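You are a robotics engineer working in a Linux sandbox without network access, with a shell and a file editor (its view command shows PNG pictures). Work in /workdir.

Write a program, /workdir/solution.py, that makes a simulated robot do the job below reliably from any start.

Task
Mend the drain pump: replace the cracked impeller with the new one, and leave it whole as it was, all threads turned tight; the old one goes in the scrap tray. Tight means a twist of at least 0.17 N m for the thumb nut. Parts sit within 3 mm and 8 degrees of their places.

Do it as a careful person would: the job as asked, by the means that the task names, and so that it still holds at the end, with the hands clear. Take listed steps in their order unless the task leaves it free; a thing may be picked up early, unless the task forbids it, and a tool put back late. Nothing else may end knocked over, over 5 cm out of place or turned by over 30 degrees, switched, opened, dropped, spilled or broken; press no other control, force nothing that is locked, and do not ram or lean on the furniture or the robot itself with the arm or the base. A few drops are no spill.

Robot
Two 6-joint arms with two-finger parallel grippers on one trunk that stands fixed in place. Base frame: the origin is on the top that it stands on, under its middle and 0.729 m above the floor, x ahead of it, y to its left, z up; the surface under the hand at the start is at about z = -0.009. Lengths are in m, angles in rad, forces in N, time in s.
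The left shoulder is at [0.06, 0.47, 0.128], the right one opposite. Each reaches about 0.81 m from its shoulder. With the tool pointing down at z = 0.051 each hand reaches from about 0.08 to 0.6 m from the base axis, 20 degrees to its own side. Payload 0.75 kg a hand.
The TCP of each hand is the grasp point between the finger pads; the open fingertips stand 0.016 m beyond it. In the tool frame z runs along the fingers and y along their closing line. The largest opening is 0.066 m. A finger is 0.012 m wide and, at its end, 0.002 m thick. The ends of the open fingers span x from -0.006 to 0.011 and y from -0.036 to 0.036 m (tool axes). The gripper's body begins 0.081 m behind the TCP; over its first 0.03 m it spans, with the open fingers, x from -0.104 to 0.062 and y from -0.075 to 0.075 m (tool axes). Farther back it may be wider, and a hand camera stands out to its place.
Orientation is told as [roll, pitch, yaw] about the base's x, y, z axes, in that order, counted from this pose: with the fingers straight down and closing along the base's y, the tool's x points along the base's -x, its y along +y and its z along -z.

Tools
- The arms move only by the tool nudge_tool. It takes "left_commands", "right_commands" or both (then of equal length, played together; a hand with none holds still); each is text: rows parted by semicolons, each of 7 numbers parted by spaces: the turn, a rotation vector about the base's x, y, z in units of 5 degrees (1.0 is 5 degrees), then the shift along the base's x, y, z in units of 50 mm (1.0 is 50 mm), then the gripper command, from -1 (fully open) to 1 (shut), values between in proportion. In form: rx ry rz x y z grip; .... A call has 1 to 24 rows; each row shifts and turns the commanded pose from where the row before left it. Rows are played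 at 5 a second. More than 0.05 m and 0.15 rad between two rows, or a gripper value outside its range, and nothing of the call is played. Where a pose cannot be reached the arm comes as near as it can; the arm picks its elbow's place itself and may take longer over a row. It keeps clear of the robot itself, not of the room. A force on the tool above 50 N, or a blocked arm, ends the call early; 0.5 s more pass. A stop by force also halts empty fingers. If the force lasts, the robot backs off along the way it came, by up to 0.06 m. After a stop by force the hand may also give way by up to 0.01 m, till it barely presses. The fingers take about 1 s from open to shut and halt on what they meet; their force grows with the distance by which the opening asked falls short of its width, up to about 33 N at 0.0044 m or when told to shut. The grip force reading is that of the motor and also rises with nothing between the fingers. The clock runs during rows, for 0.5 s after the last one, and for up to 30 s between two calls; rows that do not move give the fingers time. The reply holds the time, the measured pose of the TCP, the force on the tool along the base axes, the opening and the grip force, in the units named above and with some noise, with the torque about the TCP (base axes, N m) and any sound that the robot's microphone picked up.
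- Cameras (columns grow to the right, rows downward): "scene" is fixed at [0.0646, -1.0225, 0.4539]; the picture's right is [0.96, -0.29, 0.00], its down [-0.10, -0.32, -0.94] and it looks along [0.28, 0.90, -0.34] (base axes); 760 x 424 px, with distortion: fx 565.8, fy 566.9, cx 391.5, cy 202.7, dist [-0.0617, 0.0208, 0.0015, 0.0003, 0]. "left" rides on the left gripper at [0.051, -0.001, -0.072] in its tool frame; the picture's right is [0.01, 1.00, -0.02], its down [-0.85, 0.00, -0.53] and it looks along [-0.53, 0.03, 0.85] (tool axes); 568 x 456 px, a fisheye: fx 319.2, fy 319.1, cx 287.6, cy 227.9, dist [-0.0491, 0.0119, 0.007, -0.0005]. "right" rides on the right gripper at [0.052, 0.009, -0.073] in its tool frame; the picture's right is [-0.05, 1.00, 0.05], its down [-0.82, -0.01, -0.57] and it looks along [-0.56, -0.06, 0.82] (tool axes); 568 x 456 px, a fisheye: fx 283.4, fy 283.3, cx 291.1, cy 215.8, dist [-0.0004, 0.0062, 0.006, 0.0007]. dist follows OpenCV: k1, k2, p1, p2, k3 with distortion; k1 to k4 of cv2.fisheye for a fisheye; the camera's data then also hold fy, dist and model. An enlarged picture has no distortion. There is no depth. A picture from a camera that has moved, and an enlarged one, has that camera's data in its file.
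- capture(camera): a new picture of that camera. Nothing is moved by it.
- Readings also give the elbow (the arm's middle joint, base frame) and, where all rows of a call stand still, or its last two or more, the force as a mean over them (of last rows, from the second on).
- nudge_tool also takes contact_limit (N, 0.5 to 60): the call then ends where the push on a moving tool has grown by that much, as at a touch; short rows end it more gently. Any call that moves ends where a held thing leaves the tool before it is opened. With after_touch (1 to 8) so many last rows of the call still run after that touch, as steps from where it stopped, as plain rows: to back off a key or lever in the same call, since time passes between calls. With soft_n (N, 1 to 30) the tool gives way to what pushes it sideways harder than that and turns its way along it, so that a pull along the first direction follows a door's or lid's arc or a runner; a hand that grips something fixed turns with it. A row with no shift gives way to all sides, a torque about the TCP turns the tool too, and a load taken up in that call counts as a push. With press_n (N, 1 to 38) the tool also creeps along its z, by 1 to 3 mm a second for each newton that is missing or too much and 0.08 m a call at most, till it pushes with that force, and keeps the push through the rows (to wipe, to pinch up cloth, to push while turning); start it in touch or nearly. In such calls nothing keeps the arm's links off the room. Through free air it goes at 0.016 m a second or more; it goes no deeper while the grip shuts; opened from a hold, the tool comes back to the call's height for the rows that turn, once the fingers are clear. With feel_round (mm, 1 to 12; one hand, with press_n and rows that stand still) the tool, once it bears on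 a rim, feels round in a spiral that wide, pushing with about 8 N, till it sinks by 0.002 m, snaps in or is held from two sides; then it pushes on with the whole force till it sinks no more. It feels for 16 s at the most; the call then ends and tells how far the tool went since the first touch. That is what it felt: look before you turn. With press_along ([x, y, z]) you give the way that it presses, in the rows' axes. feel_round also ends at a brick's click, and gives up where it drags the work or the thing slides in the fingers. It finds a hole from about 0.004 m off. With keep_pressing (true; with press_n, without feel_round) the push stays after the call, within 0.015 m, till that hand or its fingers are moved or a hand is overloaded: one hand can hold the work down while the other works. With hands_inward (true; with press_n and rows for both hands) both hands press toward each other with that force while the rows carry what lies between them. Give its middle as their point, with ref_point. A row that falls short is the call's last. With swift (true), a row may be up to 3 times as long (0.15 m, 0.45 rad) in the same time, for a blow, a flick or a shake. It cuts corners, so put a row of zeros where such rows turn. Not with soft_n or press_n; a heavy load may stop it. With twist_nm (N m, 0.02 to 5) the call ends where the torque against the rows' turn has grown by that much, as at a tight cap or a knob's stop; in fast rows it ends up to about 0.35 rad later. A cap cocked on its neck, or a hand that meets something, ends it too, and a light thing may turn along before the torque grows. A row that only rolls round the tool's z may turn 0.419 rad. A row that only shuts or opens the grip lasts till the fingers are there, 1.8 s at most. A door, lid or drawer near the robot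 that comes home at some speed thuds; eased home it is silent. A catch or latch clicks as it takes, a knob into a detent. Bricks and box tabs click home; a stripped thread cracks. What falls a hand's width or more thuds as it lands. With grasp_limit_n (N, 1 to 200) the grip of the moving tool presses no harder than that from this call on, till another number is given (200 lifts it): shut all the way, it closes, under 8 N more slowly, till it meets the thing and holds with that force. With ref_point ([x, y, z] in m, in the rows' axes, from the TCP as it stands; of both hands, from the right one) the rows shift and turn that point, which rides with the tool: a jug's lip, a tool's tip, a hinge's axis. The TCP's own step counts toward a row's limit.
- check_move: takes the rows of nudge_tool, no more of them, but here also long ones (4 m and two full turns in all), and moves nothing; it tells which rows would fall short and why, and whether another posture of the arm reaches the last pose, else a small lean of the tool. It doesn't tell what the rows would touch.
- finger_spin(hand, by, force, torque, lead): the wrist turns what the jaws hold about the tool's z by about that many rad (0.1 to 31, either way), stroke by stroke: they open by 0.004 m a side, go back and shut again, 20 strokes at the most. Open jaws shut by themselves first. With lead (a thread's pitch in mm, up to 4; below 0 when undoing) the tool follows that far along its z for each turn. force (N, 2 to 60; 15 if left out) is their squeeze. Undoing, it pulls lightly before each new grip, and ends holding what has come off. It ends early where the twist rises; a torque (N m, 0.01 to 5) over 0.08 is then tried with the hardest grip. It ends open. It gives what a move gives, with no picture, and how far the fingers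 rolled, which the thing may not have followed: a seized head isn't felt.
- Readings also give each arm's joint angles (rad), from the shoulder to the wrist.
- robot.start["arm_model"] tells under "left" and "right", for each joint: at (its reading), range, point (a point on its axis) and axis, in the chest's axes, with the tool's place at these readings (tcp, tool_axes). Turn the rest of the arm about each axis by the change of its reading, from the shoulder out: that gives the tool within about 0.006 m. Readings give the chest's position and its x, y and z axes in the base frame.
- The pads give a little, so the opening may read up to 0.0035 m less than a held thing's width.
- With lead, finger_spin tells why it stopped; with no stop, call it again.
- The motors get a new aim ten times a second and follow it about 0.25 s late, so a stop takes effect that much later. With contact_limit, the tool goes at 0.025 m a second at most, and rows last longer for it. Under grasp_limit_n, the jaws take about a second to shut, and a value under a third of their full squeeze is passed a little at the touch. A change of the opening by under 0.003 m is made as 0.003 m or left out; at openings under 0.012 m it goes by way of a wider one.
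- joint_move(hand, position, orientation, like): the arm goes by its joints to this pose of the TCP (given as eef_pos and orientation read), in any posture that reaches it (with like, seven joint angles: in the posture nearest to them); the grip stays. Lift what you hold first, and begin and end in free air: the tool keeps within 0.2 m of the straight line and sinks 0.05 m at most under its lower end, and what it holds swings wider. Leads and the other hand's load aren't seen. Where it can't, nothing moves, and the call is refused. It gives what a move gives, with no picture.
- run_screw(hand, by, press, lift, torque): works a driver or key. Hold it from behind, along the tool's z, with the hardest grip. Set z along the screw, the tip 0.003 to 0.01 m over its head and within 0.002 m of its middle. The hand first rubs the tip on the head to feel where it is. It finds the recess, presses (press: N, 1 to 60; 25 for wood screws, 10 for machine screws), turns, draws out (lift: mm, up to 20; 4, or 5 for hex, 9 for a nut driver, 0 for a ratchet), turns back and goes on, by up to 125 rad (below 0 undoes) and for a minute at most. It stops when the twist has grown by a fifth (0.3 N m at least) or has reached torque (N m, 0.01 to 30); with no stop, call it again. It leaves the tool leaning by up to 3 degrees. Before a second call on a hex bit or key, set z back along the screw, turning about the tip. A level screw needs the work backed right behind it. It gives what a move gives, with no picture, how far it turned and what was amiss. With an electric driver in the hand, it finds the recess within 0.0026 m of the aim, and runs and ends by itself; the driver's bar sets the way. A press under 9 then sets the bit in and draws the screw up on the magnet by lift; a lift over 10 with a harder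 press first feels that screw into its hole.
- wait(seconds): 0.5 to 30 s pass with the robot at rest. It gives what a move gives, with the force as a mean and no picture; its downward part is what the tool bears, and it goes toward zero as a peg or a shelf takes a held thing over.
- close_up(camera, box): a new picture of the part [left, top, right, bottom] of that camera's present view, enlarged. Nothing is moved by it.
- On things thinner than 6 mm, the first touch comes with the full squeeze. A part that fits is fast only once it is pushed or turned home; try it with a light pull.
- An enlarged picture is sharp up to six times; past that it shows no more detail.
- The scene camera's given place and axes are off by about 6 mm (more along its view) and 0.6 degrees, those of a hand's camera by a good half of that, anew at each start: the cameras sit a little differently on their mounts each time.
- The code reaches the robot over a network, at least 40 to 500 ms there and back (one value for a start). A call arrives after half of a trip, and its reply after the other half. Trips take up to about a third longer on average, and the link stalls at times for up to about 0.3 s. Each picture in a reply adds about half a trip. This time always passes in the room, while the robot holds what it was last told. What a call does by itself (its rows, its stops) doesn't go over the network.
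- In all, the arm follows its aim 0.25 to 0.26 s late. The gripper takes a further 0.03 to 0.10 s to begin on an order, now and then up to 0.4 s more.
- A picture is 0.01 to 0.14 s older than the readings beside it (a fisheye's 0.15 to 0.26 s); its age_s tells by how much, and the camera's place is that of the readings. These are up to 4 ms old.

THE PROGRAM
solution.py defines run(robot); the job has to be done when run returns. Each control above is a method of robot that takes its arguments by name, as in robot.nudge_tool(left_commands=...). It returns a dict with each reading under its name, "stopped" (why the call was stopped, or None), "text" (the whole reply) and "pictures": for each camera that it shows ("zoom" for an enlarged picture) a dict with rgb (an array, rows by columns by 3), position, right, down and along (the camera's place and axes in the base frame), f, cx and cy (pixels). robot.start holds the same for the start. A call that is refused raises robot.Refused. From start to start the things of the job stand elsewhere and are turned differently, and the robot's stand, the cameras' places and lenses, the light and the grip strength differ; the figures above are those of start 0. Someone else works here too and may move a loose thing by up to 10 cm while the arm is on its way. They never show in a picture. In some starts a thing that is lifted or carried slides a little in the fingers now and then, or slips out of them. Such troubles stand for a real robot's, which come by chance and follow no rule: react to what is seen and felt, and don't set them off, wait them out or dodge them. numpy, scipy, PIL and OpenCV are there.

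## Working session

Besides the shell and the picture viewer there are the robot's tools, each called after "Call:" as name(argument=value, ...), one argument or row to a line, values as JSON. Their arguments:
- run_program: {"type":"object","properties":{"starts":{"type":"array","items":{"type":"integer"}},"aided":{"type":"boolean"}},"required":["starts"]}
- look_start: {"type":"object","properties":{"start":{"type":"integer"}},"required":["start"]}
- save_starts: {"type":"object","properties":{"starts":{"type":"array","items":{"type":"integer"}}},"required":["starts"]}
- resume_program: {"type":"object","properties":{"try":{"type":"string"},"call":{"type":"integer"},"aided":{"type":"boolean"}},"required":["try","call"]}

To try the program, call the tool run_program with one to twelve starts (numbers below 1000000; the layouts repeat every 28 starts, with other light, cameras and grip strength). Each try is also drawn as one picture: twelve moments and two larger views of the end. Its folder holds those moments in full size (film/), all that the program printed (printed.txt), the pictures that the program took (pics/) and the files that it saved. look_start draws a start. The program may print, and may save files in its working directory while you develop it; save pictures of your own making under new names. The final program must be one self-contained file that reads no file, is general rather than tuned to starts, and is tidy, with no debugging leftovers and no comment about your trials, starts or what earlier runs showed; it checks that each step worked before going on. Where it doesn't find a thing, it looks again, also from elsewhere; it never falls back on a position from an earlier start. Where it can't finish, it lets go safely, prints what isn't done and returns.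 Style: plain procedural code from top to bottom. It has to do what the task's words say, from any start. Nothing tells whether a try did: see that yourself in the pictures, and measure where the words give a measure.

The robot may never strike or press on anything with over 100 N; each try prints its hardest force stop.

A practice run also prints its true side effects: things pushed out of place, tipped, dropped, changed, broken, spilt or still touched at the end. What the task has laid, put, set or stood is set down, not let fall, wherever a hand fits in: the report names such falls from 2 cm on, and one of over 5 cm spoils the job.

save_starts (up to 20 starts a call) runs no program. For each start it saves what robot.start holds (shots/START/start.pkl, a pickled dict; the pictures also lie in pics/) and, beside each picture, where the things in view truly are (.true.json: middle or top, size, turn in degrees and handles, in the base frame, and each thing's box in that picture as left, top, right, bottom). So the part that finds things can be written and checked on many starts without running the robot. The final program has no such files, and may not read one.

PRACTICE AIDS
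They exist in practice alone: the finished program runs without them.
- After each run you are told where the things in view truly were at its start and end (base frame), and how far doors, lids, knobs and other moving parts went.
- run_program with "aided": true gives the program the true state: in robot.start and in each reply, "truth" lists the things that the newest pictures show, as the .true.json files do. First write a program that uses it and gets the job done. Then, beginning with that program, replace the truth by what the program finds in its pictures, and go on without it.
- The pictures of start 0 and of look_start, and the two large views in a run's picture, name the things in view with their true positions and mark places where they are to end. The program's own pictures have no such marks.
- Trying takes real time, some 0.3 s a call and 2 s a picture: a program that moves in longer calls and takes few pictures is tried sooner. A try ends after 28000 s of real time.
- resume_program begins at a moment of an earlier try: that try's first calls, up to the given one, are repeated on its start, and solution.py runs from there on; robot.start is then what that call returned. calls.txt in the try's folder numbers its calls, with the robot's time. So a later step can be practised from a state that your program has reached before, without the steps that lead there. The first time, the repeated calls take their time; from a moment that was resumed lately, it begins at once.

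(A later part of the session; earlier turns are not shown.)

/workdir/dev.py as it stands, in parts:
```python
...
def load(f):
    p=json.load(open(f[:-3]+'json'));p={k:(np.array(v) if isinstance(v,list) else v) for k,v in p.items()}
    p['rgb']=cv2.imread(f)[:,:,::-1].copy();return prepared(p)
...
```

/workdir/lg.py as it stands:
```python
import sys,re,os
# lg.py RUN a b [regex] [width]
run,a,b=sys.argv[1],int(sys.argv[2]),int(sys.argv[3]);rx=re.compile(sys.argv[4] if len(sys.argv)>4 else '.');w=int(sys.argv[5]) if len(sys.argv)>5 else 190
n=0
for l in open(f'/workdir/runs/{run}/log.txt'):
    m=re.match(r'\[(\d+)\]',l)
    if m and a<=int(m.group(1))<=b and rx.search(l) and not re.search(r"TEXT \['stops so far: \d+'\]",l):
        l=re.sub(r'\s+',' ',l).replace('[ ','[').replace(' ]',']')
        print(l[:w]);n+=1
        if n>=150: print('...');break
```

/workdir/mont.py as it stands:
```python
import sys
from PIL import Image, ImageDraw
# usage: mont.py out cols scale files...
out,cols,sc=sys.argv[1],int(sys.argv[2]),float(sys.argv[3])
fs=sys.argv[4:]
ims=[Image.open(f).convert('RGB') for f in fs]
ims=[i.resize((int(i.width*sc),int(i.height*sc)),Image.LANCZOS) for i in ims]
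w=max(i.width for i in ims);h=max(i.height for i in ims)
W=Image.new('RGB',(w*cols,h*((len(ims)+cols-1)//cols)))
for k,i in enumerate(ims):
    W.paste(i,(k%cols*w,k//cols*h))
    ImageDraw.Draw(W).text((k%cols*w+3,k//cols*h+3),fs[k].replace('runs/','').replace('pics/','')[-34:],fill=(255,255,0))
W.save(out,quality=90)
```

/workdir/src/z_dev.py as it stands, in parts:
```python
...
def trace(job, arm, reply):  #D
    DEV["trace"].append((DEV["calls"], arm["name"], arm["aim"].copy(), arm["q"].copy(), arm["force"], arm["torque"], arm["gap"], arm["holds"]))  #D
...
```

Call:
run_program(
  starts=[0,4,9,11,17,19,24,2],
)

```text
start 0: the program ran to its end; ended at 1413 s after 814 calls; force stops 0; side effects: none; picture: runs/033_start0/film.png
truly, at the start (base frame, m): new impeller middle [0.29, -0.18, 0.013], turned 11.0 degrees; pump housing middle [0.254, -0.04, 0.086], turned -79.0 degrees; inlet cover middle [0.27, -0.037, 0.119], turned -79.0 degrees; thumb nut middle [0.261, 0.012, 0.119], turned -79.0 degrees; thumb nut middle [0.28, -0.086, 0.119], turned -79.0 degrees; scrap top [0.377, -0.286, 0.006], turned 91.0 degrees; pump motor middle [0.275, -0.036, 0.063], turned -79.0 degrees; leaflet middle [0.566, -0.348, 0.123], turned -84.0 degrees; scrap tray middle [0.377, -0.286, 0.013], turned 91.0 degrees; pump repair board middle [0.267, -0.044, -0.003], turned -82.0 degrees; cream pillowcase middle [0.813, -0.352, 0.154], its own corners [[0.67, -0.188, 0.151], [0.672, -0.195, 0.153], [0.67, -0.194, 0.154], [0.677, -0.189, 0.155]], 28% lying open; orange t-shirt middle [0.385, -0.699, 0.017], its own corners (two of the hem, then the upper outer ends) [[0.404, -0.704, -0.008], [0.362, -0.652, -0.008], [0.335, -0.619, -0.004],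 [0.461, -0.761, -0.008]], the middle of its top edge [0.368, -0.586, -0.008], 24% lying open; ironing board middle [0.803, -0.257, -0.291], turned -82.0 degrees; empty jar middle [0.572, -0.685, 0.049], turned 53.0 degrees
truly, at the end (base frame, m): new impeller middle [0.273, -0.035, 0.08], turned 102.0 degrees; pump housing middle [0.257, -0.038, 0.085], turned -76.0 degrees; inlet cover middle [0.273, -0.035, 0.119], turned -77.0 degrees; thumb nut middle [0.262, 0.013, 0.119], turned -177.0 degrees; thumb nut middle [0.284, -0.083, 0.119], turned -128.0 degrees; cracked impeller middle [0.363, -0.282, 0.017], turned -90.0 degrees; scrap top [0.377, -0.286, 0.006], turned 91.0 degrees; scrap tray middle [0.377, -0.286, 0.013], turned 91.0 degrees; canning jar middle [0.418, 0.467, 0.047], turned -130.0 degrees; pump motor middle [0.278, -0.034, 0.063], turned -77.0 degrees; pump repair board middle [0.266, -0.044, -0.003], turned -82.0 degrees; leaflet middle [0.566, -0.348, 0.123], turned -84.0 degrees
truly, parts that move: iron heat dial turns from 0 (shut) to 270 (open) degrees: 0 at the start, 0 to 0 on the way, 0 at the end
The new impeller is in, the pump is closed with both nuts tight, and the old impeller lies in the tray.

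start 4: the program ran to its end; ended at 1735 s after 1144 calls; force stops 0; side effects: none; picture: runs/033_start4/film.png
truly, at the start (base frame, m): new impeller middle [0.192, -0.22, 0.018], turned 177.0 degrees; pump housing middle [0.256, -0.075, 0.09], turned -98.0 degrees; inlet cover middle [0.272, -0.078, 0.123], turned -98.0 degrees; thumb nut middle [0.279, -0.029, 0.123], turned -98.0 degrees; thumb nut middle [0.265, -0.126, 0.123], turned -98.0 degrees; scrap top [0.362, -0.26, 0.011], turned 102.0 degrees; pump motor middle [0.277, -0.078, 0.067], turned -98.0 degrees; leaflet middle [0.563, -0.367, 0.129], turned -85.0 degrees; pump repair board middle [0.272, -0.054, 0.002], turned -84.0 degrees; scrap tray middle [0.362, -0.26, 0.018], turned 102.0 degrees; cream pillowcase middle [0.806, -0.385, 0.159], its own corners [[0.67, -0.215, 0.156], [0.671, -0.222, 0.158], [0.669, -0.221, 0.16], [0.677, -0.216, 0.16]], 28% lying open; orange t-shirt middle [0.364, -0.714, 0.022], its own corners (two of the hem, then the upper outer ends) [[0.382, -0.72, -0.003], [0.342, -0.666, -0.003], [0.317, -0.632, 0.001], [0.437, -0.78, -0.003]], the middle of its top edge [0.351, -0.6, -0.003], 24% lying open
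truly, at the end (base frame, m): new impeller middle [0.284, -0.066, 0.084], turned -157.0 degrees; pump housing middle [0.268, -0.066, 0.09], turned -96.0 degrees; inlet cover middle [0.283, -0.066, 0.123], turned -96.0 degrees; thumb nut middle [0.289, -0.018, 0.123], turned -55.0 degrees; thumb nut middle [0.278, -0.116, 0.123], turned 40.0 degrees; cracked impeller middle [0.356, -0.262, 0.022], turned 90.0 degrees; scrap top [0.362, -0.259, 0.011], turned 102.0 degrees; scrap tray middle [0.362, -0.259, 0.018], turned 102.0 degrees; floor soap jug middle [0.419, 0.472, 0.106], turned 132.0 degrees; pump motor middle [0.288, -0.067, 0.067], turned -96.0 degrees; pump repair board middle [0.272, -0.054, 0.002], turned -84.0 degrees; leaflet middle [0.563, -0.367, 0.129], turned -85.0 degrees
truly, parts that move: iron heat dial turns from 0 (shut) to 270 (open) degrees: 0 at the start, 0 to 0 on the way, 0 at the end
Interrupted at the old impeller: the old impeller does not lie in the tray
Interrupted at the old impeller: the old impeller does not lie in the tray
Interrupted at the old impeller: the old impeller does not lie in the tray
Interrupted at the left nut: the pump is not to be seen in its place
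Interrupted at the left nut: the pump is not to be seen in its place
Interrupted at the left nut: the pump is not to be seen in its place
Interrupted at the left nut: the pump is not to be seen in its place
Interrupted at the left nut: the pump is not to be seen in its place
The new impeller is in, the pump is closed with both nuts tight, and the old impeller lies in the tray.

start 9: the program ran to its end; ended at 1197 s after 819 calls; force stops 0; side effects: none; picture: runs/033_start9/film.png
truly, at the start (base frame, m): new impeller middle [0.098, -0.159, 0.015], turned -36.0 degrees; pump housing middle [0.217, -0.025, 0.094], turned -74.0 degrees; inlet cover middle [0.233, -0.02, 0.129], turned -74.0 degrees; thumb nut middle [0.219, 0.029, 0.129], turned -74.0 degrees; thumb nut middle [0.247, -0.069, 0.129], turned -74.0 degrees; scrap top [0.336, -0.206, 0.012], turned 14.0 degrees; pump motor middle [0.238, -0.019, 0.07], turned -74.0 degrees; scrap tray middle [0.336, -0.206, 0.019], turned 14.0 degrees; pump repair board middle [0.211, -0.003, 0.003], turned -75.0 degrees; empty jar middle [0.355, -0.417, 0.055], turned 127.0 degrees; leaflet middle [0.556, -0.302, 0.13], turned -75.0 degrees; iron heat dial middle [0.693, 0.13, 0.24], turned to 0.0 degrees (shut 0.0, open 270.0); iron middle [0.689, 0.145, 0.236], turned -75.0 degrees
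truly, at the end (base frame, m): new impeller middle [0.229, -0.018, 0.088], turned -15.0 degrees; pump housing middle [0.213, -0.02, 0.094], turned -77.0 degrees; inlet cover middle [0.229, -0.017, 0.129], turned -77.0 degrees; thumb nut middle [0.218, 0.033, 0.129], turned -78.0 degrees; thumb nut middle [0.241, -0.067, 0.129], turned -30.0 degrees; cracked impeller middle [0.329, -0.206, 0.023], turned -150.0 degrees; scrap top [0.336, -0.206, 0.012], turned 14.0 degrees; empty jar middle [0.355, -0.417, 0.055], turned 127.0 degrees; scrap tray middle [0.336, -0.206, 0.019], turned 14.0 degrees; pump motor middle [0.234, -0.016, 0.07], turned -77.0 degrees; leaflet middle [0.556, -0.302, 0.13], turned -75.0 degrees; pump repair board middle [0.211, -0.003, 0.003], turned -75.0 degrees; wood glue bottle middle [-0.153, 0.345, 0.072], turned 49.0 degrees
truly, parts that move: iron heat dial turns from 0 (shut) to 270 (open) degrees: 0 at the start, 0 to 0 on the way, 0 at the end
Interrupted at the right nut: the pump is not to be seen in its place
The new impeller is in, the pump is closed with both nuts tight, and the old impeller lies in the tray.

start 11: the program ran to its end; ended at 1116 s after 810 calls; force stops 0; side effects: none; picture: runs/033_start11/film.png
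truly, at the start (base frame, m): new impeller middle [0.052, -0.116, 0.008], turned -39.0 degrees; pump housing middle [0.194, -0.035, 0.087], turned -88.0 degrees; inlet cover middle [0.211, -0.034, 0.121], turned -88.0 degrees; thumb nut middle [0.209, 0.016, 0.121], turned -88.0 degrees; thumb nut middle [0.213, -0.085, 0.121], turned -88.0 degrees; scrap top [0.269, -0.247, 0.006], turned 64.0 degrees; leaflet middle [0.459, -0.396, 0.123], turned -89.0 degrees; scrap tray middle [0.269, -0.247, 0.013], turned 64.0 degrees; pump motor middle [0.216, -0.034, 0.063], turned -88.0 degrees; cream pillowcase middle [0.701, -0.41, 0.153], its own corners [[0.583, -0.227, 0.151], [0.584, -0.234, 0.152], [0.582, -0.232, 0.154], [0.59, -0.228, 0.155]], 28% lying open; pump repair board middle [0.204, -0.025, -0.004], turned -90.0 degrees; ironing board middle [0.705, -0.314, -0.291], turned -90.0 degrees
truly, at the end (base frame, m): pump housing middle [0.198, -0.037, 0.087], turned -90.0 degrees; inlet cover middle [0.213, -0.037, 0.121], turned -90.0 degrees; thumb nut middle [0.215, 0.014, 0.121], turned 90.0 degrees; thumb nut middle [0.213, -0.088, 0.121], turned 165.0 degrees; cracked impeller middle [0.258, -0.244, 0.017], turned -90.0 degrees; scrap top [0.269, -0.247, 0.006], turned 64.0 degrees; scrap tray middle [0.269, -0.247, 0.013], turned 64.0 degrees; leaflet middle [0.459, -0.396, 0.123], turned -89.0 degrees; pump motor middle [0.219, -0.037, 0.063], turned -91.0 degrees; pump repair board middle [0.204, -0.025, -0.004], turned -90.0 degrees
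Interrupted at the new impeller: the pump is not to be seen in its place
The new impeller is in, the pump is closed with both nuts tight, and the old impeller lies in the tray.

start 17: the program ran to its end; ended at 1456 s after 849 calls; force stops 0; side effects: none; picture: runs/033_start17/film.png
truly, at the start (base frame, m): new impeller middle [0.072, -0.119, 0.02], turned 10.0 degrees; pump housing middle [0.193, -0.069, 0.094], turned -92.0 degrees; inlet cover middle [0.209, -0.07, 0.129], turned -92.0 degrees; thumb nut middle [0.211, -0.019, 0.129], turned -92.0 degrees; thumb nut middle [0.207, -0.121, 0.129], turned -92.0 degrees; scrap top [0.222, -0.28, 0.013], turned 84.0 degrees; bleach jug middle [0.421, 0.436, 0.143], turned 153.0 degrees; leaflet middle [0.415, -0.47, 0.131], turned -94.0 degrees; scrap tray middle [0.222, -0.28, 0.02], turned 84.0 degrees; pump motor middle [0.214, -0.07, 0.071], turned -92.0 degrees; pump repair board middle [0.2, -0.055, 0.004], turned -95.0 degrees; cream pillowcase middle [0.659, -0.484, 0.161], its own corners [[0.559, -0.29, 0.158], [0.558, -0.297, 0.16], [0.557, -0.296, 0.162], [0.565, -0.292, 0.162]], 28% lying open
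truly, at the end (base frame, m): pump housing middle [0.191, -0.069, 0.094], turned -92.0 degrees; inlet cover middle [0.207, -0.069, 0.129], turned -92.0 degrees; thumb nut middle [0.209, -0.019, 0.128], turned 148.0 degrees; thumb nut middle [0.206, -0.121, 0.129], turned -153.0 degrees; cracked impeller middle [0.221, -0.279, 0.024], turned -88.0 degrees; scrap top [0.222, -0.28, 0.013], turned 84.0 degrees; scrap tray middle [0.222, -0.28, 0.02], turned 84.0 degrees; bleach jug middle [0.421, 0.436, 0.143], turned 153.0 degrees; leaflet middle [0.415, -0.47, 0.131], turned -94.0 degrees; pump motor middle [0.212, -0.07, 0.071], turned -92.0 degrees; pump repair board middle [0.2, -0.055, 0.004], turned -95.0 degrees
truly, parts that move: iron heat dial turns from 0 (shut) to 270 (open) degrees: 0 at the start, 0 to 0 on the way, 0 at the end
The new impeller is in, the pump is closed with both nuts tight, and the old impeller lies in the tray.

start 19: the program ran to its end; ended at 1385 s after 898 calls; force stops 0; side effects: none; picture: runs/033_start19/film.png
truly, at the start (base frame, m): new impeller middle [0.11, -0.11, 0.021], turned -9.0 degrees; pump housing middle [0.232, -0.067, 0.098], turned -78.0 degrees; inlet cover middle [0.248, -0.064, 0.133], turned -78.0 degrees; thumb nut middle [0.237, -0.013, 0.133], turned -78.0 degrees; thumb nut middle [0.259, -0.115, 0.133], turned -78.0 degrees; scrap top [0.319, -0.278, 0.016], turned 90.0 degrees; scrap tray middle [0.319, -0.278, 0.023], turned 90.0 degrees; leaflet middle [0.505, -0.415, 0.132], turned -88.0 degrees; pump motor middle [0.253, -0.063, 0.074], turned -78.0 degrees; pump repair board middle [0.25, -0.051, 0.006], turned -90.0 degrees
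truly, at the end (base frame, m): pump housing middle [0.232, -0.064, 0.098], turned -76.0 degrees; inlet cover middle [0.248, -0.061, 0.133], turned -76.0 degrees; thumb nut middle [0.236, -0.01, 0.133], turned -14.0 degrees; thumb nut middle [0.261, -0.11, 0.133], turned 106.0 degrees; cracked impeller middle [0.314, -0.272, 0.027], turned -89.0 degrees; scrap top [0.318, -0.277, 0.016], turned 90.0 degrees; scrap tray middle [0.318, -0.277, 0.023], turned 90.0 degrees; pump motor middle [0.253, -0.059, 0.074], turned -76.0 degrees; pump repair board middle [0.25, -0.051, 0.006], turned -90.0 degrees; leaflet middle [0.505, -0.415, 0.132], turned -88.0 degrees
Interrupted at the left nut: the pump is not to be seen in its place
Interrupted at the left nut: the pump is not to be seen in its place
Interrupted at the left nut: the pump is not to be seen in its place
Interrupted at the left nut: the pump is not to be seen in its place
Interrupted at the left nut: the pump is not to be seen in its place
The new impeller is in, the pump is closed with both nuts tight, and the old impeller lies in the tray.

start 24: the program ran to its end; ended at 1267 s after 981 calls; force stops 0; side effects: none; picture: runs/033_start24/film.png
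truly, at the start (base frame, m): new impeller middle [0.259, -0.13, 0.018], turned 146.0 degrees; pump housing middle [0.24, 0.035, 0.09], turned -83.0 degrees; inlet cover middle [0.256, 0.037, 0.123], turned -83.0 degrees; thumb nut middle [0.249, 0.086, 0.123], turned -83.0 degrees; thumb nut middle [0.262, -0.012, 0.123], turned -83.0 degrees; scrap top [0.349, -0.171, 0.011], turned 83.0 degrees; pump motor middle [0.26, 0.038, 0.067], turned -83.0 degrees; pump repair board middle [0.248, 0.041, 0.002], turned -80.0 degrees; scrap tray middle [0.349, -0.171, 0.018], turned 83.0 degrees; foam seal can middle [0.341, -0.399, 0.091], turned 176.0 degrees; iron heat dial middle [0.739, 0.135, 0.236], turned to 0.0 degrees (shut 0.0, open 270.0); iron middle [0.736, 0.15, 0.232], turned -80.0 degrees; leaflet middle [0.567, -0.301, 0.129], turned -77.0 degrees
truly, at the end (base frame, m): new impeller middle [0.244, 0.045, 0.084], turned 144.0 degrees; pump housing middle [0.228, 0.047, 0.09], turned -96.0 degrees; inlet cover middle [0.243, 0.046, 0.123], turned -96.0 degrees; thumb nut middle [0.249, 0.094, 0.123], turned -99.0 degrees; thumb nut middle [0.239, -0.004, 0.123], turned -21.0 degrees; cracked impeller middle [0.34, -0.172, 0.022], turned -89.0 degrees; scrap top [0.348, -0.171, 0.011], turned 83.0 degrees; foam seal can middle [0.341, -0.399, 0.091], turned 176.0 degrees; scrap tray middle [0.348, -0.171, 0.018], turned 83.0 degrees; pump motor middle [0.249, 0.045, 0.067], turned -96.0 degrees; pump repair board middle [0.247, 0.041, 0.002], turned -80.0 degrees; empty jar middle [0.391, 0.578, 0.054], turned -88.0 degrees; leaflet middle [0.567, -0.301, 0.129], turned -77.0 degrees
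truly, parts that move: iron heat dial turns from 0 (shut) to 270 (open) degrees: 0 at the start, 0 to 0 on the way, 0 at the end
Interrupted at the new impeller: the pump has moved
Interrupted at the new impeller: the new impeller does not go on
The new impeller is in, the pump is closed with both nuts tight, and the old impeller lies in the tray.

start 2: the program ran to its end; ended at 1225 s after 855 calls; force stops 0; side effects: none; picture: runs/033_start2/film.png
truly, at the start (base frame, m): new impeller middle [0.166, -0.26, 0.014], turned 72.0 degrees; pump housing middle [0.228, -0.026, 0.084], turned -74.0 degrees; inlet cover middle [0.243, -0.022, 0.117], turned -74.0 degrees; thumb nut middle [0.23, 0.024, 0.117], turned -74.0 degrees; thumb nut middle [0.256, -0.069, 0.117], turned -74.0 degrees; scrap top [0.279, -0.181, 0.007], turned 180.0 degrees; pump motor middle [0.247, -0.021, 0.062], turned -74.0 degrees; scrap tray middle [0.279, -0.181, 0.014], turned 180.0 degrees; pump repair board middle [0.243, -0.042, -0.002], turned -86.0 degrees; leaflet middle [0.514, -0.385, 0.124], turned -86.0 degrees; iron heat dial middle [0.742, -0.004, 0.227], turned to 0.0 degrees (shut 0.0, open 270.0); iron middle [0.741, 0.011, 0.224], turned -86.0 degrees; stain remover bottle middle [0.407, 0.456, 0.107], turned -124.0 degrees
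truly, at the end (base frame, m): new impeller middle [0.24, -0.013, 0.079], turned 110.0 degrees; pump housing middle [0.225, -0.018, 0.084], turned -72.0 degrees; inlet cover middle [0.239, -0.012, 0.117], turned -73.0 degrees; thumb nut middle [0.225, 0.034, 0.118], turned -22.0 degrees; thumb nut middle [0.436, -0.14, -0.001], turned 118.0 degrees; cracked impeller middle [0.271, -0.182, 0.018], turned 31.0 degrees; scrap top [0.279, -0.181, 0.007], turned 180.0 degrees; scrap tray middle [0.279, -0.181, 0.014], turned 180.0 degrees; stain remover bottle middle [0.407, 0.456, 0.107], turned -124.0 degrees; leaflet middle [0.514, -0.385, 0.124], turned -86.0 degrees; pump motor middle [0.244, -0.011, 0.062], turned -73.0 degrees; pump repair board middle [0.243, -0.042, -0.002], turned -86.0 degrees
truly, parts that move: iron heat dial turns from 0 (shut) to 270 (open) degrees: 0 at the start, 0 to 0 on the way, 0 at the end
Interrupted at the housing: stopped in row 4 (left hand): the held thing left the tool; the commanded pose is now the measured one
Interrupted at the left nut: the pump is not to be seen in its place
Interrupted at the left nut: the pump is not to be seen in its place
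Interrupted at the left nut: the pump is not to be seen in its place
Interrupted at the left nut: the pump is not to be seen in its place
Interrupted at the left nut: the pump is not to be seen in its place
Interrupted at the left nut: the pump is not to be seen in its place
Stopped: too many interruptions at the left nut. Not done: refit the left nut, refit the right nut, refit the left nut
```

```bash
cd /workdir; cp solution.py bak/sol_033.py; for s in 2 4 19 9 11 24; do echo == $s; grep -B4 TROUBLE runs/033_start$s/log.txt | grep -E 'TROUBLE|saw|learn' | cut -c1-110 | tail -12; done
```

```text
== 2
[785]    learn left True chi 89.8 pump [ 0.2394 -0.013   0.0039  0.2962] scale 0.9297 [  9.   3.  -8.   9. -21
[785] TROUBLE left nut the pump is not to be seen in its place
[814]   saw d0814_146_pump score 0.81 432
[814]    learn left True chi 86.1 pump [ 0.2394 -0.0131  0.0039  0.2989] scale 0.9295 [  9.   2.  -7.   9. -21
[815]   saw d0815_147_pump score 0.83 431
[815]    learn left True chi 91.4 pump [ 0.2394 -0.013   0.0039  0.2985] scale 0.9295 [  9.   2.  -7.   9. -21
[815] TROUBLE left nut the pump is not to be seen in its place
[847]   saw d0847_154_pump score 0.81 440
[847]    learn left True chi 98.7 pump [ 0.2394 -0.0132  0.0039  0.2969] scale 0.9291 [  9.   2.  -7.   9. -21
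[848]   saw d0848_155_pump score 0.82 432
[848]    learn left True chi 99.4 pump [ 0.2394 -0.0131  0.0039  0.2967] scale 0.9291 [  9.   3.  -7.   9. -21
[848] TROUBLE left nut the pump is not to be seen in its place
== 4
[749]    learn left True chi 65.5 pump [ 0.2853 -0.0751  0.0065 -0.2141] scale 0.9509 [-14.  -7.   4.  29. -26
[749] TROUBLE left nut the pump is not to be seen in its place
[760]   saw d0760_148_pump score 0.61 664
[760]    learn left True chi 62.8 pump [ 0.2851 -0.0744  0.0065 -0.2135] scale 0.9509 [-14.  -8.   7.  29. -27
[761]   saw d0761_149_pump score 0.64 605
[761]    learn left True chi 61.9 pump [ 0.2851 -0.0744  0.0065 -0.2135] scale 0.9509 [-14.  -8.   7.  29. -27
[761] TROUBLE left nut the pump is not to be seen in its place
[813]   saw d0813_159_pump score 0.68 530
[813]    learn left True chi 101.7 pump [ 0.2866 -0.0697  0.0058 -0.1299] scale 0.9543 [-14.  -6.   3.  32. -1
[814]   saw d0814_160_pump score 0.65 425
[814]    learn left True chi 127.1 pump [ 0.2867 -0.0726  0.0061 -0.1466] scale 0.9534 [-15.  -5.   2.  34. -2
[814] TROUBLE left nut the pump is not to be seen in its place
== 19
[616]    learn left True chi 102.0 pump [ 0.2538 -0.0632  0.013   0.2233] scale 0.9951 [-17.   2.  -8.  54. -2
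[616] TROUBLE left nut the pump is not to be seen in its place
[647]   saw d0647_115_pump score 0.87 424
[647]    learn left True chi 63.9 pump [ 0.2539 -0.0632  0.0133  0.224 ] scale 0.9945 [-17.   2.  -9.  54. -30
[648]   saw d0648_116_pump score 0.88 411
[648]    learn left True chi 61.5 pump [ 0.2539 -0.0632  0.0132  0.2239] scale 0.9945 [-17.   2.  -9.  55. -30
[648] TROUBLE left nut the pump is not to be seen in its place
[678]   saw d0678_123_pump score 0.88 416
[678]    learn left True chi 64.9 pump [ 0.254  -0.0635  0.0133  0.2244] scale 0.9938 [-17.   2.  -9.  55. -31
[679]   saw d0679_124_pump score 0.90 413
[679]    learn left True chi 65.1 pump [ 0.2539 -0.0635  0.0133  0.2243] scale 0.9938 [-17.   2.  -9.  55. -31
[679] TROUBLE left nut the pump is not to be seen in its place
== 9
[646]   saw d0646_103_pump score 0.75 611
[646]    learn right True chi 61.5 pump [ 0.227  -0.014   0.0092  0.2399] scale 0.9904 [ 12.   7.  -8. -17.   
[647]   saw d0647_104_pump score 0.78 560
[647]    learn right True chi 61.8 pump [ 0.227  -0.014   0.0092  0.24  ] scale 0.9904 [ 12.   7.  -8. -17.   
[647] TROUBLE right nut the pump is not to be seen in its place
== 11
[348]   saw d0348_065_pump score 0.57 189
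[348]    learn right True chi 137.4 pump [ 0.206  -0.0354  0.0051  0.0255] scale 0.9731 [-20. -23.  17.  75.  
[349]   saw d0349_066_pump score 0.58 189
[349]    learn right True chi 139.2 pump [ 0.2061 -0.0354  0.0051  0.0254] scale 0.9732 [-20. -23.  17.  75.  
[349] TROUBLE new impeller the pump is not to be seen in its place
== 24
[383]   saw d0383_062_pump score 0.10 318
[384]   saw d0384_063_pump score 0.91 324
[384]    learn right True chi 2.4 pump [ 0.2436  0.0473  0.0087 -0.081 ] scale 0.9447 [-11.  -1.   9.  10.  -0
[384] TROUBLE new impeller the pump has moved
[501] TROUBLE new impeller the new impeller does not go on
```

```bash
cd /workdir && for s in 0 2 4 9 11 17 19 24; do echo "== $s" $(grep 'learn' runs/033_start$s/log.txt | sed -E 's/.*chi ([0-9]+).*/\1/' | tr '\n' ' '); grep CHECKPOINT runs/033_start$s/log.txt | grep -v ' r[0-9]' | sed -E 's/.*CHECKPOINT (\S+).*pump \[(.*)\]/\1 \2/' | awk '{printf "%s(%.0f %.0f %.1f %.1f) ", $1,$2*1000,$3*1000,$4*1000,$5*57.3}'; echo; done; python3 mont.py v/a.jpg 3 0.75 runs/033_start11/d0348* runs/033_start2/d0847* runs/033_start4/d0813* $(ls runs/033_start4/*tray* | sed -n '3,5p')
```

```text
== 0 1 4 6 5 0 5 5 1 3 1 2 6 1 1 1 4 2 6 21 22 6 18 17 1 1 9 0 2 3 0 6 2 2 4 4
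s0(270 -35 5.0 11.5) s1(270 -35 5.0 11.6) s2(270 -32 5.0 13.5) s3(273 -31 4.2 13.9) s4(274 -32 3.9 13.9) s5(273 -32 3.7 13.9) s6(275 -33 3.5 15.3) s7(274 -32 4.1 15.9) s8(275 -32 3.4 15.0) s9(275 -31 4.0 15.4) s10(274 -34 3.7 13.7) end(274 -34 3.9 13.6) 
== 2 1 4 8 4 5 8 5 3 2 0 2 0 2 4 7 1 20 6 6 4 2 7 17 1 7 75 79 11 68 54 1 179 153 153 29 5 151 123 132 7 2 92 77 77 2 0 103 84 89 0 1 104 86 91 2 1 115 98 99
s0(243 -24 5.0 14.7) s1(240 -16 5.0 14.9) s2(238 -18 5.0 12.7) s3(239 -18 4.6 11.7) s4(238 -20 5.3 12.2) s5(238 -19 4.7 12.2) s6(238 -20 4.9 12.1) s7(238 -19 5.2 12.7) s8(238 -20 5.3 12.4) end(240 -14 4.3 16.4) 
== 4 1 1 5 6 11 2 4 6 7 0 0 1 0 0 4 3 9 0 3 2 0 1 1 5 2 41 26 24 102 84 6 104 63 62 13 74 66 63 7 77 66 65 3 74 62 61 1 76 57 101 127 109 39 30 44 16 8 9 20 47 28 11 8 9 4 22 28
s0(276 -78 7.3 -8.5) s1(286 -70 7.5 -10.8) s2(285 -75 7.5 -10.8) s3(288 -75 6.4 -12.2) s4(287 -74 6.7 -12.1) s5(286 -75 6.4 -12.2) s6(286 -75 6.4 -12.2) s7(287 -76 6.9 -12.0) s8(288 -77 7.3 -11.6) s9(288 -65 5.0 -5.6) s10(287 -67 5.8 -6.5) end(288 -64 5.8 -5.8) 
== 9 1 6 0 3 6 1 19 8 6 1 0 0 3 10 0 2 6 4 4 22 42 3 35 20 8 3 6 71 61 61 55 46 16 2 20 1 15 3
s0(231 -19 10.2 16.3) s1(228 -14 10.1 14.8) s2(227 -13 9.9 14.7) s3(228 -14 9.6 14.1) s4(228 -15 9.7 14.1) s5(228 -15 9.0 14.3) s6(228 -16 9.1 14.2) s7(227 -14 9.3 14.3) s8(225 -14 9.3 14.2) s9(226 -14 9.0 13.9) s10(225 -15 9.1 13.0) end(225 -16 9.2 13.3) 
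== 11 3 5 13 5 6 8 3 6 2 0 2 1 3 1 0 137 139 0 1 1 2 10 1 5 21 47 18 5 11 3 0 4 22 3 12 11 4 4 3
s0(206 -32 4.3 2.4) s1(206 -32 4.3 2.4) s2(207 -32 4.3 2.5) s3(208 -33 4.1 1.5) s4(209 -33 4.0 1.4) s5(210 -33 4.0 1.3) s6(209 -33 4.0 1.3) s7(208 -34 4.9 2.3) s8(207 -34 4.6 2.2) s9(207 -33 4.5 2.3) s10(210 -36 4.4 -0.3) end(209 -36 4.3 -0.5) 
== 17 1 1 12 3 6 7 8 6 3 0 0 165 2 0 0 0 5 3 2 3 8 6 6 36 6 3 1 0 0 19 53 4 1 7 4 1 1 0
s0(209 -69 9.2 -2.4) s1(208 -68 9.2 -2.3) s2(207 -70 9.3 -2.3) s3(208 -70 9.2 -2.7) s4(208 -70 9.2 -2.7) s5(208 -70 9.0 -2.8) s6(207 -71 8.7 -2.8) s7(208 -70 8.5 -3.1) s8(208 -69 8.7 -2.9) s9(207 -66 8.4 -2.6) s10(206 -68 10.0 -2.5) end(207 -68 9.9 -2.3) 
== 19 3 0 0 1 4 9 14 5 2 0 0 1 1 1 3 3 2 74 59 30 11 21 88 122 55 112 90 90 74 37 98 80 80 32 54 23 122 99 102 8 26 77 63 61 4 3 80 64 65 6 13 64 52 7 21 25 29 4 1 3 5 67 45 18
s0(252 -67 14.4 11.8) s1(252 -66 14.4 11.8) s2(252 -65 14.4 11.8) s3(253 -65 13.8 11.4) s4(253 -65 13.6 11.3) s5(253 -66 13.6 11.3) s6(253 -66 13.5 11.4) s7(252 -63 13.0 11.9) s8(252 -62 12.2 11.4) s9(255 -62 13.4 13.3) s10(256 -64 11.6 13.0) end(255 -65 12.3 13.0) 
== 24 0 6 13 18 1 2 6 9 0 2 0 0 2 2 4 2 0 11 4 6 5 0 0 2 0 1 5 20 2 1 22 18 7 2 10 5 11 3 17 1 0 0 15 0 1 13 16
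s0(256 36 9.6 7.0) s1(258 36 9.6 7.3) s2(256 38 9.6 7.6) s3(255 36 9.6 7.1) s4(256 37 9.5 7.0) s5(256 37 8.7 7.1) s6(243 47 9.1 -4.9) s7(243 47 9.1 -5.0) s8(241 48 9.3 -4.9) s9(243 48 9.4 -3.7) s10(244 44 10.6 -5.7) end(244 44 10.6 -6.4) 
```

View /workdir/v/a.jpg

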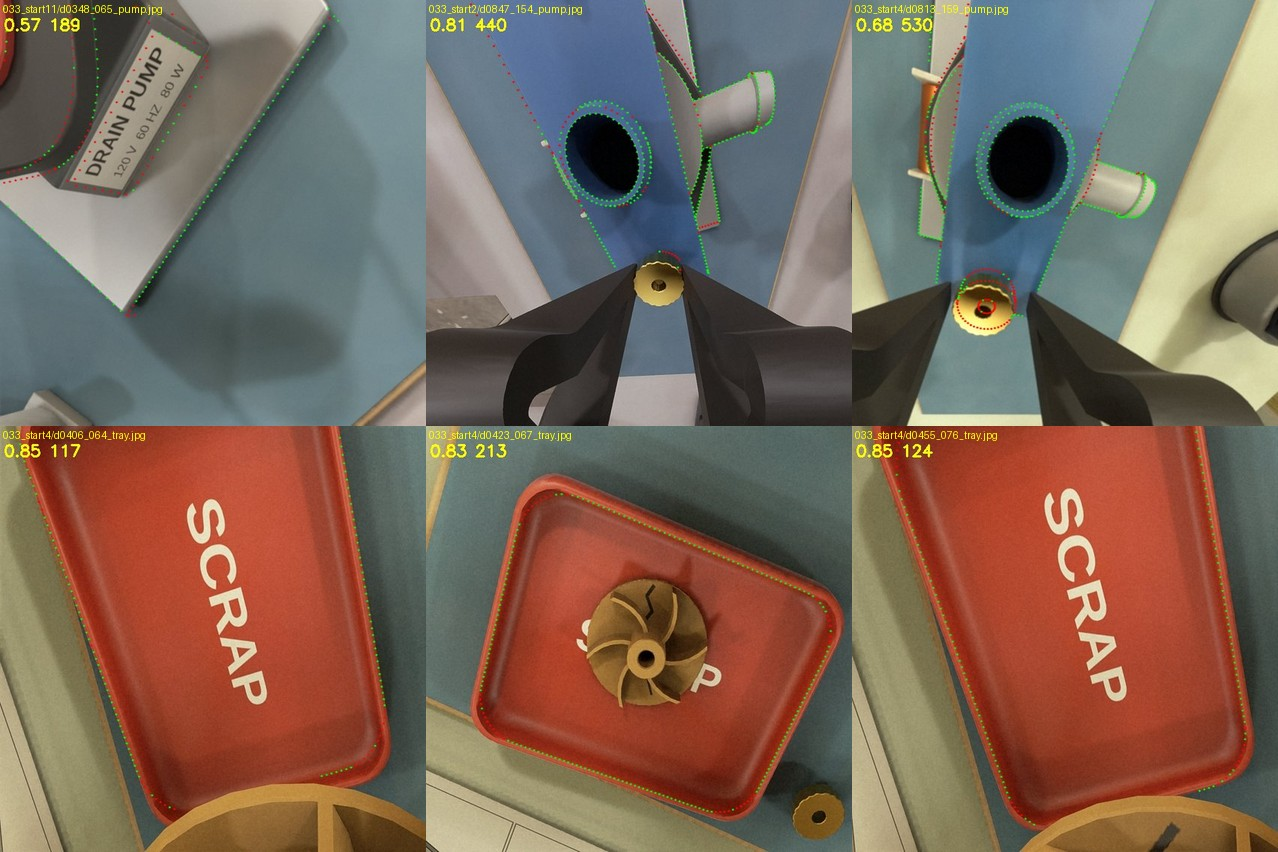

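```bash
cd /workdir && sed -n '346,350p' runs/033_start11/calls.txt | cut -c1-150; python3 lg.py 033_start11 325 350 'way|hold|locate|glide' 130; python3 lg.py 033_start24 315 345 'drive|push|side|creep|glide' 150;  python3 - <<'EOF'
import json,glob
for s in range(0,48,5):
    for f in glob.glob(f'/workdir/shots/{s}/pics/*scene*.true.json'):
        d=json.load(open(f));d=d if isinstance(d,list) else d.get('things',d)
        print(s,[(t['name'],t['size']) for t in d if t['name'] in('scrap tray','pump housing')])
EOF
```

```text
346 536.6 s nudge_tool
347 536.7 s close_up
348 537.0 s close_up
349 537.3 s close_up
350 539.1 s wait
[325] locate tray 0.79 [0.268 -0.2419 0.0017] yaw -26.6 tilt 2.9 
[325] way new impeller [9.6 1.61 0.3 0.015] usual 1.61 
[326] glide right miss [-0.6 -0.6 -0.4] lead [1. 1. 1. -1. -1. 1.] [2. 9. 7. -3. -2. -5.] trim [2. -0. -1. 2. -0. 1.] 
[328] locate new impeller 0.10 [0.0393 -0.1036 0.0017] yaw -6.0 tilt 19.6 
[329] glide right miss [-0.3 -0.5 0.5] lead [-1. 1. -1. 1. 1. -1.] [-7. 13. -10. 6. 2. -4.] trim [1. -1. -2. 1. -1. -2.] 
[332] locate new impeller 0.80 [-0.0229 -0.1102 -0.0087] yaw -2.4 tilt 0.2 
[332] way new impeller [10.8 2.997 0. 0.013] usual 1.80 
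[333] glide right miss [0. -0.9 1.1] lead [1. 1. 1. 1. -1. -0.9] [4. 14. 6. -1. -3. -3.] trim [1. -1. -2. 3. -0. -2.] 
[335] locate new impeller 0.80 [-0.022 -0.1113 -0.0085] yaw -2.5 tilt 0.4 
[343] glide right miss [0.1 -0.6 1.7] lead [1. -1. -1. -1. 1. 0.8] [4. -3. -10. -2. -1. 6.] trim [0. 0. -3. 2. -1. -1.] 
[344] hold new impeller [0.7 1.5 -0.1 -1.7 -5.9 -9.2] 
[346] glide right miss [-195.6 -68.9 24.6] lead [-1. 1. 1. 0. -1. 0.9] [-453. 331. -377. 6. 62. 1236.] trim [0. 3. -3. 2. -1. -1.]
[315] creep [0.8 -0.1 -9.6 -4.1 -1.6 -2.3] behind 1.6 F [0.8 1. 1.8] 
[316] creep [1.4 0.3 -3.6 -2.1 -1.8 -9.2] behind 1.4 F [-0.9 0.3 1.8] 
[317] creep [0.8 0.5 1. 2.6 -4.3 -11.8] behind 0.0 F [-1.6 -1.8 1.2] 
[320] glide left miss [-1. 0.1 -0.9] lead [-1. 1. -1. 1. -1. 1.] [-8. 12. -11. 8. 5. -7.] trim [-0. 5. 11. 2. -14. 1.] 
[321] side view [4.2 -0.4 1.9 -1.6 -5. 7.7] 
[322] glide left miss [0.5 0.5 -0.4] lead [1. 1. -0.3 1. -1. -1.] [3. 10. -2. 9. 2. -14.] trim [-1. 5. 10. 4. -12. -3.] 
[323] side view [1. -0.3 0.2 -1.5 -2.7 -1.] 
[324] creep [-0.9 0.9 -22.1 -0.3 7. -3.6] behind 0.7 F [-0.6 0.1 1.6] 
[325] creep [-0.7 0.3 -19.1 -0.4 7.8 -3.4] behind 1.7 F [1.4 -1.1 1.6] 
[326] creep [-0.1 -0.3 -14.8 -0.9 8. -3.4] behind 1.4 F [1.4 -0.2 1.9] 
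[327] creep [-0.1 -0.1 -10.5 -0.5 7.8 -3.5] behind 1.1 F [0.8 -0.7 1.8] 
[328] creep [-0.8 1.2 -9.3 4.8 5.7 -8.2] behind 3.9 F [-0.6 0.5 3.5] 
[329] creep [-0.8 2.5 -9.2 14.7 8.8 -3.4] behind 7.8 F [-0.6 -0.4 7.4] 
[330] * push 24 left tip [24.7 32. 71.5] lean [-24.8 -35.2] F [0.5 -0.2 24.5] M [-0.27 0.16 -0.01] gap 0.0 lead [0. 48. 37. -48. -14. -3.] 
[332] drive [-0.3 0.6 22.1 3.3 1.6 5.6] newtons 2.0 F [-0.2 -0.6 -11.1] M [0.07 -0.14 -0.03] 
[333] drive [-0.4 0.6 21.9 3.3 1.6 5.6] newtons 5.0 F [-1. 0.1 -13.] M [0.04 0.03 -0.04] 
[334] drive [-0.4 0.7 21.9 5.3 1.3 5.5] newtons 8.0 F [1.2 -0.3 -17.8] M [0.16 -0.06 -0.02] 
[335] drive [-0.4 0.8 21.8 5.3 1.3 5.5] newtons 11.0 F [-0.2 -2.9 -16.] M [0.04 -0.07 -0.02] 
[336] drive [-0.4 0.1 18.3 7.2 1.1 3.4] newtons 14.0 F [-1.8 -4.8 -16.5] M [0.03 0. -0.03] 
[337] drive [-0.3 -0. 18.3 7.2 1.1 3.4] newtons 14.0 F [2.4 4.7 -12.4] M [-0.15 -0.02 -0.02] 
[338] drive [-0.4 -0. 18.3 7.2 1.1 3.4] newtons 17.0 F [0.5 2.8 -14.6] M [0. -0.04 -0.02] 
[339] drive [-0.4 0.1 18.1 6. -0.7 2.7] newtons 20.0 F [2. 2.8 -14.8] M [-0.21 0.05 -0.01] 
[340] drive [-0.5 0. 17.9 4.8 -2.4 5.1] newtons 23.0 F [1.4 2.3 -18.4] M [-0.05 -0.08 -0.05] 
[341] drive [-0.6 -0.5 17.3 4.9 -2.4 11.] newtons 26.0 F [-0.1 -2. -19.5] M [-0.01 0.04 0.07] 
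[342] drive [-0.7 -0.3 16.9 4.8 -3.4 13.7] newtons 29.0 F [1.4 -1.4 -20.1] M [-0.09 -0.02 0.05] 
[343] drive [-0.7 -0.2 16.8 7. -2.7 18.] newtons 32.0 F [1.1 0.7 -19.2] M [-0.23 0.1 0.03] 
[344] drive [-0.1 -1. 15.6 4.7 -5.3 19.9] newtons 35.0 F [-0.9 -2.3 -22.3] M [-0.13 -0.05 -0.04] 
[345] drive [5.4 -4.9 13.2 -2.9 -10.1 14.9] newtons 38.0 F [0.2 4. -22.4] M [-0.29 0.12 0.09] 
0 [('pump housing', [0.122, 0.102, 0.036]), ('scrap tray', [0.13, 0.1, 0.022])]
5 [('pump housing', [0.122, 0.101, 0.036]), ('scrap tray', [0.13, 0.1, 0.022])]
10 [('pump housing', [0.124, 0.103, 0.037]), ('scrap tray', [0.13, 0.1, 0.022])]
15 [('pump housing', [0.124, 0.103, 0.037]), ('scrap tray', [0.13, 0.1, 0.022])]
20 [('pump housing', [0.121, 0.1, 0.036]), ('scrap tray', [0.13, 0.1, 0.022])]
25 [('pump housing', [0.124, 0.103, 0.037]), ('scrap tray', [0.13, 0.1, 0.022])]
30 [('pump housing', [0.119, 0.099, 0.035]), ('scrap tray', [0.13, 0.1, 0.022])]
35 [('pump housing', [0.126, 0.105, 0.037]), ('scrap tray', [0.13, 0.1, 0.022])]
40 [('pump housing', [0.125, 0.104, 0.037]), ('scrap tray', [0.13, 0.1, 0.022])]
45 [('pump housing', [0.125, 0.104, 0.037]), ('scrap tray', [0.13, 0.1, 0.022])]
```

```bash
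cd /workdir && python3 lg.py 033_start11 344 348 'TEXT' 400; python3 lg.py 033_start24 346 360 'drive|push|side|creep|glide|TEXT|learn|hold' 150; python3 - <<'EOF'
import pickle,numpy as np
np.set_printoptions(precision=3,suppress=True,linewidth=200)
for run,a,b in(('033_start24',331,349),('032_start0',316,335)):
  print(run)
  try:
    for k,n,aim,q,F,M,gap,h in pickle.load(open(f'/workdir/runs/{run}/trace.pkl','rb')):
        if a<=k<=b: print(k,n,q,((aim-q)*1000).round(0),F,gap)
  except Exception as e: print(e)
EOF
for s in 0 2 4 9 11 17 19; do echo == $s; python3 lg.py 033_start$s 0 2000 'drive \[\S+ \S+ -?[0-9]' 200 | awk '{print $1,$3,$4,$5,$10,$14}' | head -22 | awk '{printf "%s %s %s n%s F%s | ",$2,$3,$4,$5,$6; if ($4<0.8) exit}'; echo; done
```

```text
[345] TEXT nudge_tool ["right hand out of reach, approached as far as the arm can: row 13 (row 13: the arm would meet the robot's body; short by 0.005 m and 0.052 rad)"] 
[346] TEXT nudge_tool ["right hand out of reach, approached as far as the arm can: row 1 (row 1: the arm would meet the robot's body; short by 0.011 m and 0.087 rad)"] 
[346] drive [3.2 -24.9 -66. -171.8 56. 11.6] newtons 38.0 F [-0.6 -0.3 -1.7] M [-0.04 -0.03 0.03] 
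[348] glide left miss [-0.2 -2.5 0.3] lead [1. -1. -1. -1. 1. -1.] [1. -15. -3. -6. 2. -4.] trim [-2. 5. 11. 6. -11. -5.] 
[349] hold old impeller [0.5 0.2 0. -6.6 19.7 -1.7] 
[350] glide right miss [0.1 -0.5 0.1] lead [-1. 1. -1. -1. 1. -1.] [-4. 13. -13. 2. 5. -6.] trim [0. 4. -4. -2. 1. 2.] 
[353] glide right miss [-1.1 -0.4 -1.1] lead [-1. 1. 1. 1. -1. -1.] [-8. 8. 8. 10. -4. -17.] trim [1. 4. -5. -1. 2. 2.] 
[354] hold old impeller [-0.2 -0. 0.1 -24.6 -17.1 -67.9] 
[355] glide right miss [-0.7 0.8 -0.3] lead [1. 1. 1. 1. -1. -1.] [1. 8. 9. 2. -2. -4.] trim [-0. 3. -5. 1. 1. -1.] 
[356] creep [1.3 -1.5 -16.5 -0.2 -4.8 -13.4] behind 0.0 F [0.2 1. 1.9] 
[357] creep [0. -0.1 -7.9 -2.1 -4.1 -14.] behind 1.3 F [0.2 0.5 3.] 
[358] creep [0.3 0.1 -2.9 -2. -4. -11.8] behind 1.1 F [0.1 1.6 1.9] 
[359] creep [-0.5 0. -0.4 -2.6 -5.8 -14.4] behind 1.0 F [0. 1.8 2.4] 
[360] creep [-0.5 0.4 -19.6 -2. -3.9 -11.6] behind 0.0 F [0. 1.5 1.4] 
033_start24
331 right [ 1.164  0.464  1.36   0.14   0.995 -0.372] [  0. -22. -15.  -2.   2.   2.] [ 0.3  0.3 -3.1] 0.0136
332 right [ 1.165  0.463  1.359  0.135  0.998 -0.364] [ -0. -33. -33.   3.   8.  -1.] [ -0.2  -0.6 -11.1] 0.0136
333 right [ 1.164  0.463  1.359  0.135  0.999 -0.364] [  0. -41. -37.   4.   5.   2.] [ -1.    0.1 -13. ] 0.0136
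334 right [ 1.165  0.464  1.356  0.134  1.002 -0.363] [  0. -49. -40.   6.  -0.   1.] [  1.2  -0.3 -17.8] 0.0136
335 right [ 1.165  0.464  1.357  0.134  1.002 -0.363] [ -0. -55. -47.   7.  -2.  -2.] [ -0.2  -2.9 -16. ] 0.0136
336 right [ 1.165  0.464  1.343  0.132  1.017 -0.362] [ -1. -62. -38.   9. -18.  -3.] [ -1.8  -4.8 -16.5] 0.0136
337 right [ 1.165  0.465  1.343  0.132  1.017 -0.362] [ -2. -64. -31.   9.  -9.  -6.] [  2.4   4.7 -12.4] 0.0136
338 right [ 1.165  0.465  1.343  0.132  1.017 -0.362] [ -3. -71. -36.  10. -11.  -6.] [  0.5   2.8 -14.6] 0.0136
339 right [ 1.164  0.464  1.343  0.135  1.017 -0.364] [ -2. -77. -42.   8. -13.  -3.] [  2.    2.8 -14.8] 0.0136
340 right [ 1.163  0.464  1.344  0.137  1.016 -0.363] [  1. -83. -49.   8. -13.  -2.] [  1.4   2.3 -18.4] 0.0136
341 right [ 1.165  0.465  1.34   0.134  1.018 -0.355] [  2. -90. -54.   9. -17.  -2.] [ -0.1  -2.  -19.5] 0.0136
342 right [ 1.164  0.464  1.34   0.134  1.019 -0.352] [  2. -97. -57.   8. -20.   1.] [  1.4  -1.4 -20.1] 0.0136
343 right [ 1.165  0.464  1.339  0.13   1.021 -0.345] [   3. -104.  -62.   11.  -23.   -1.] [  1.1   0.7 -19.2] 0.0136
344 right [ 1.166  0.464  1.336  0.133  1.023 -0.343] [   1. -111.  -64.    9.  -28.   -2.] [ -0.9  -2.3 -22.3] 0.0136
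345 right [ 1.176  0.464  1.329  0.139  1.024 -0.339] [  -6. -118.  -67.    1.  -27.    4.] [  0.2   4.  -22.4] 0.0136
346 right [ 1.186  0.371  1.263  0.141  1.001 -0.334] [ -4. -20. -34.  -2.   8.   8.] [-0.6 -0.3 -1.7] 0.0136
347 left [ 0.841 -0.388  1.789  0.049  1.761  0.31 ] [  42.  -45.  -17.  -58.   54. -111.] [-0.6  0.3 -2.4] 0.0
348 left [ 0.883 -0.418  1.776 -0.01   1.823  0.208] [ -1. -15.  -4.   0.  -7.  -9.] [ 0.5  1.3 -1.9] 0.0
032_start0
[Errno 2] No such file or directory: '/workdir/runs/032_start0/trace.pkl'
== 0
[-0.1 -0.9 13.8 n32.0 F-22.] | [-1.1 -2.3 11. n35.0 F-21.4] | 
== 2

== 4
[-0.3 -0.2 -6. n2.0 F1.2] | 
== 9
[-0.2 -0.2 18.5 n17.0 F-16.4] | [-0.2 -0.2 15.7 n20.0 F-18.4] | [-0.1 -0.4 -6.1 n5.0 F1.5] | 
== 11
[-0.1 -0.8 -5.8 n2.0 F0.] | 
== 17
[-0.5 -0.4 15.3 n11.0 F-10.5] | [-0.4 -0.3 11.7 n11.0 F-10.7] | [-0.3 -0.5 -5.4 n2.0 F9.2] | 
== 19
```

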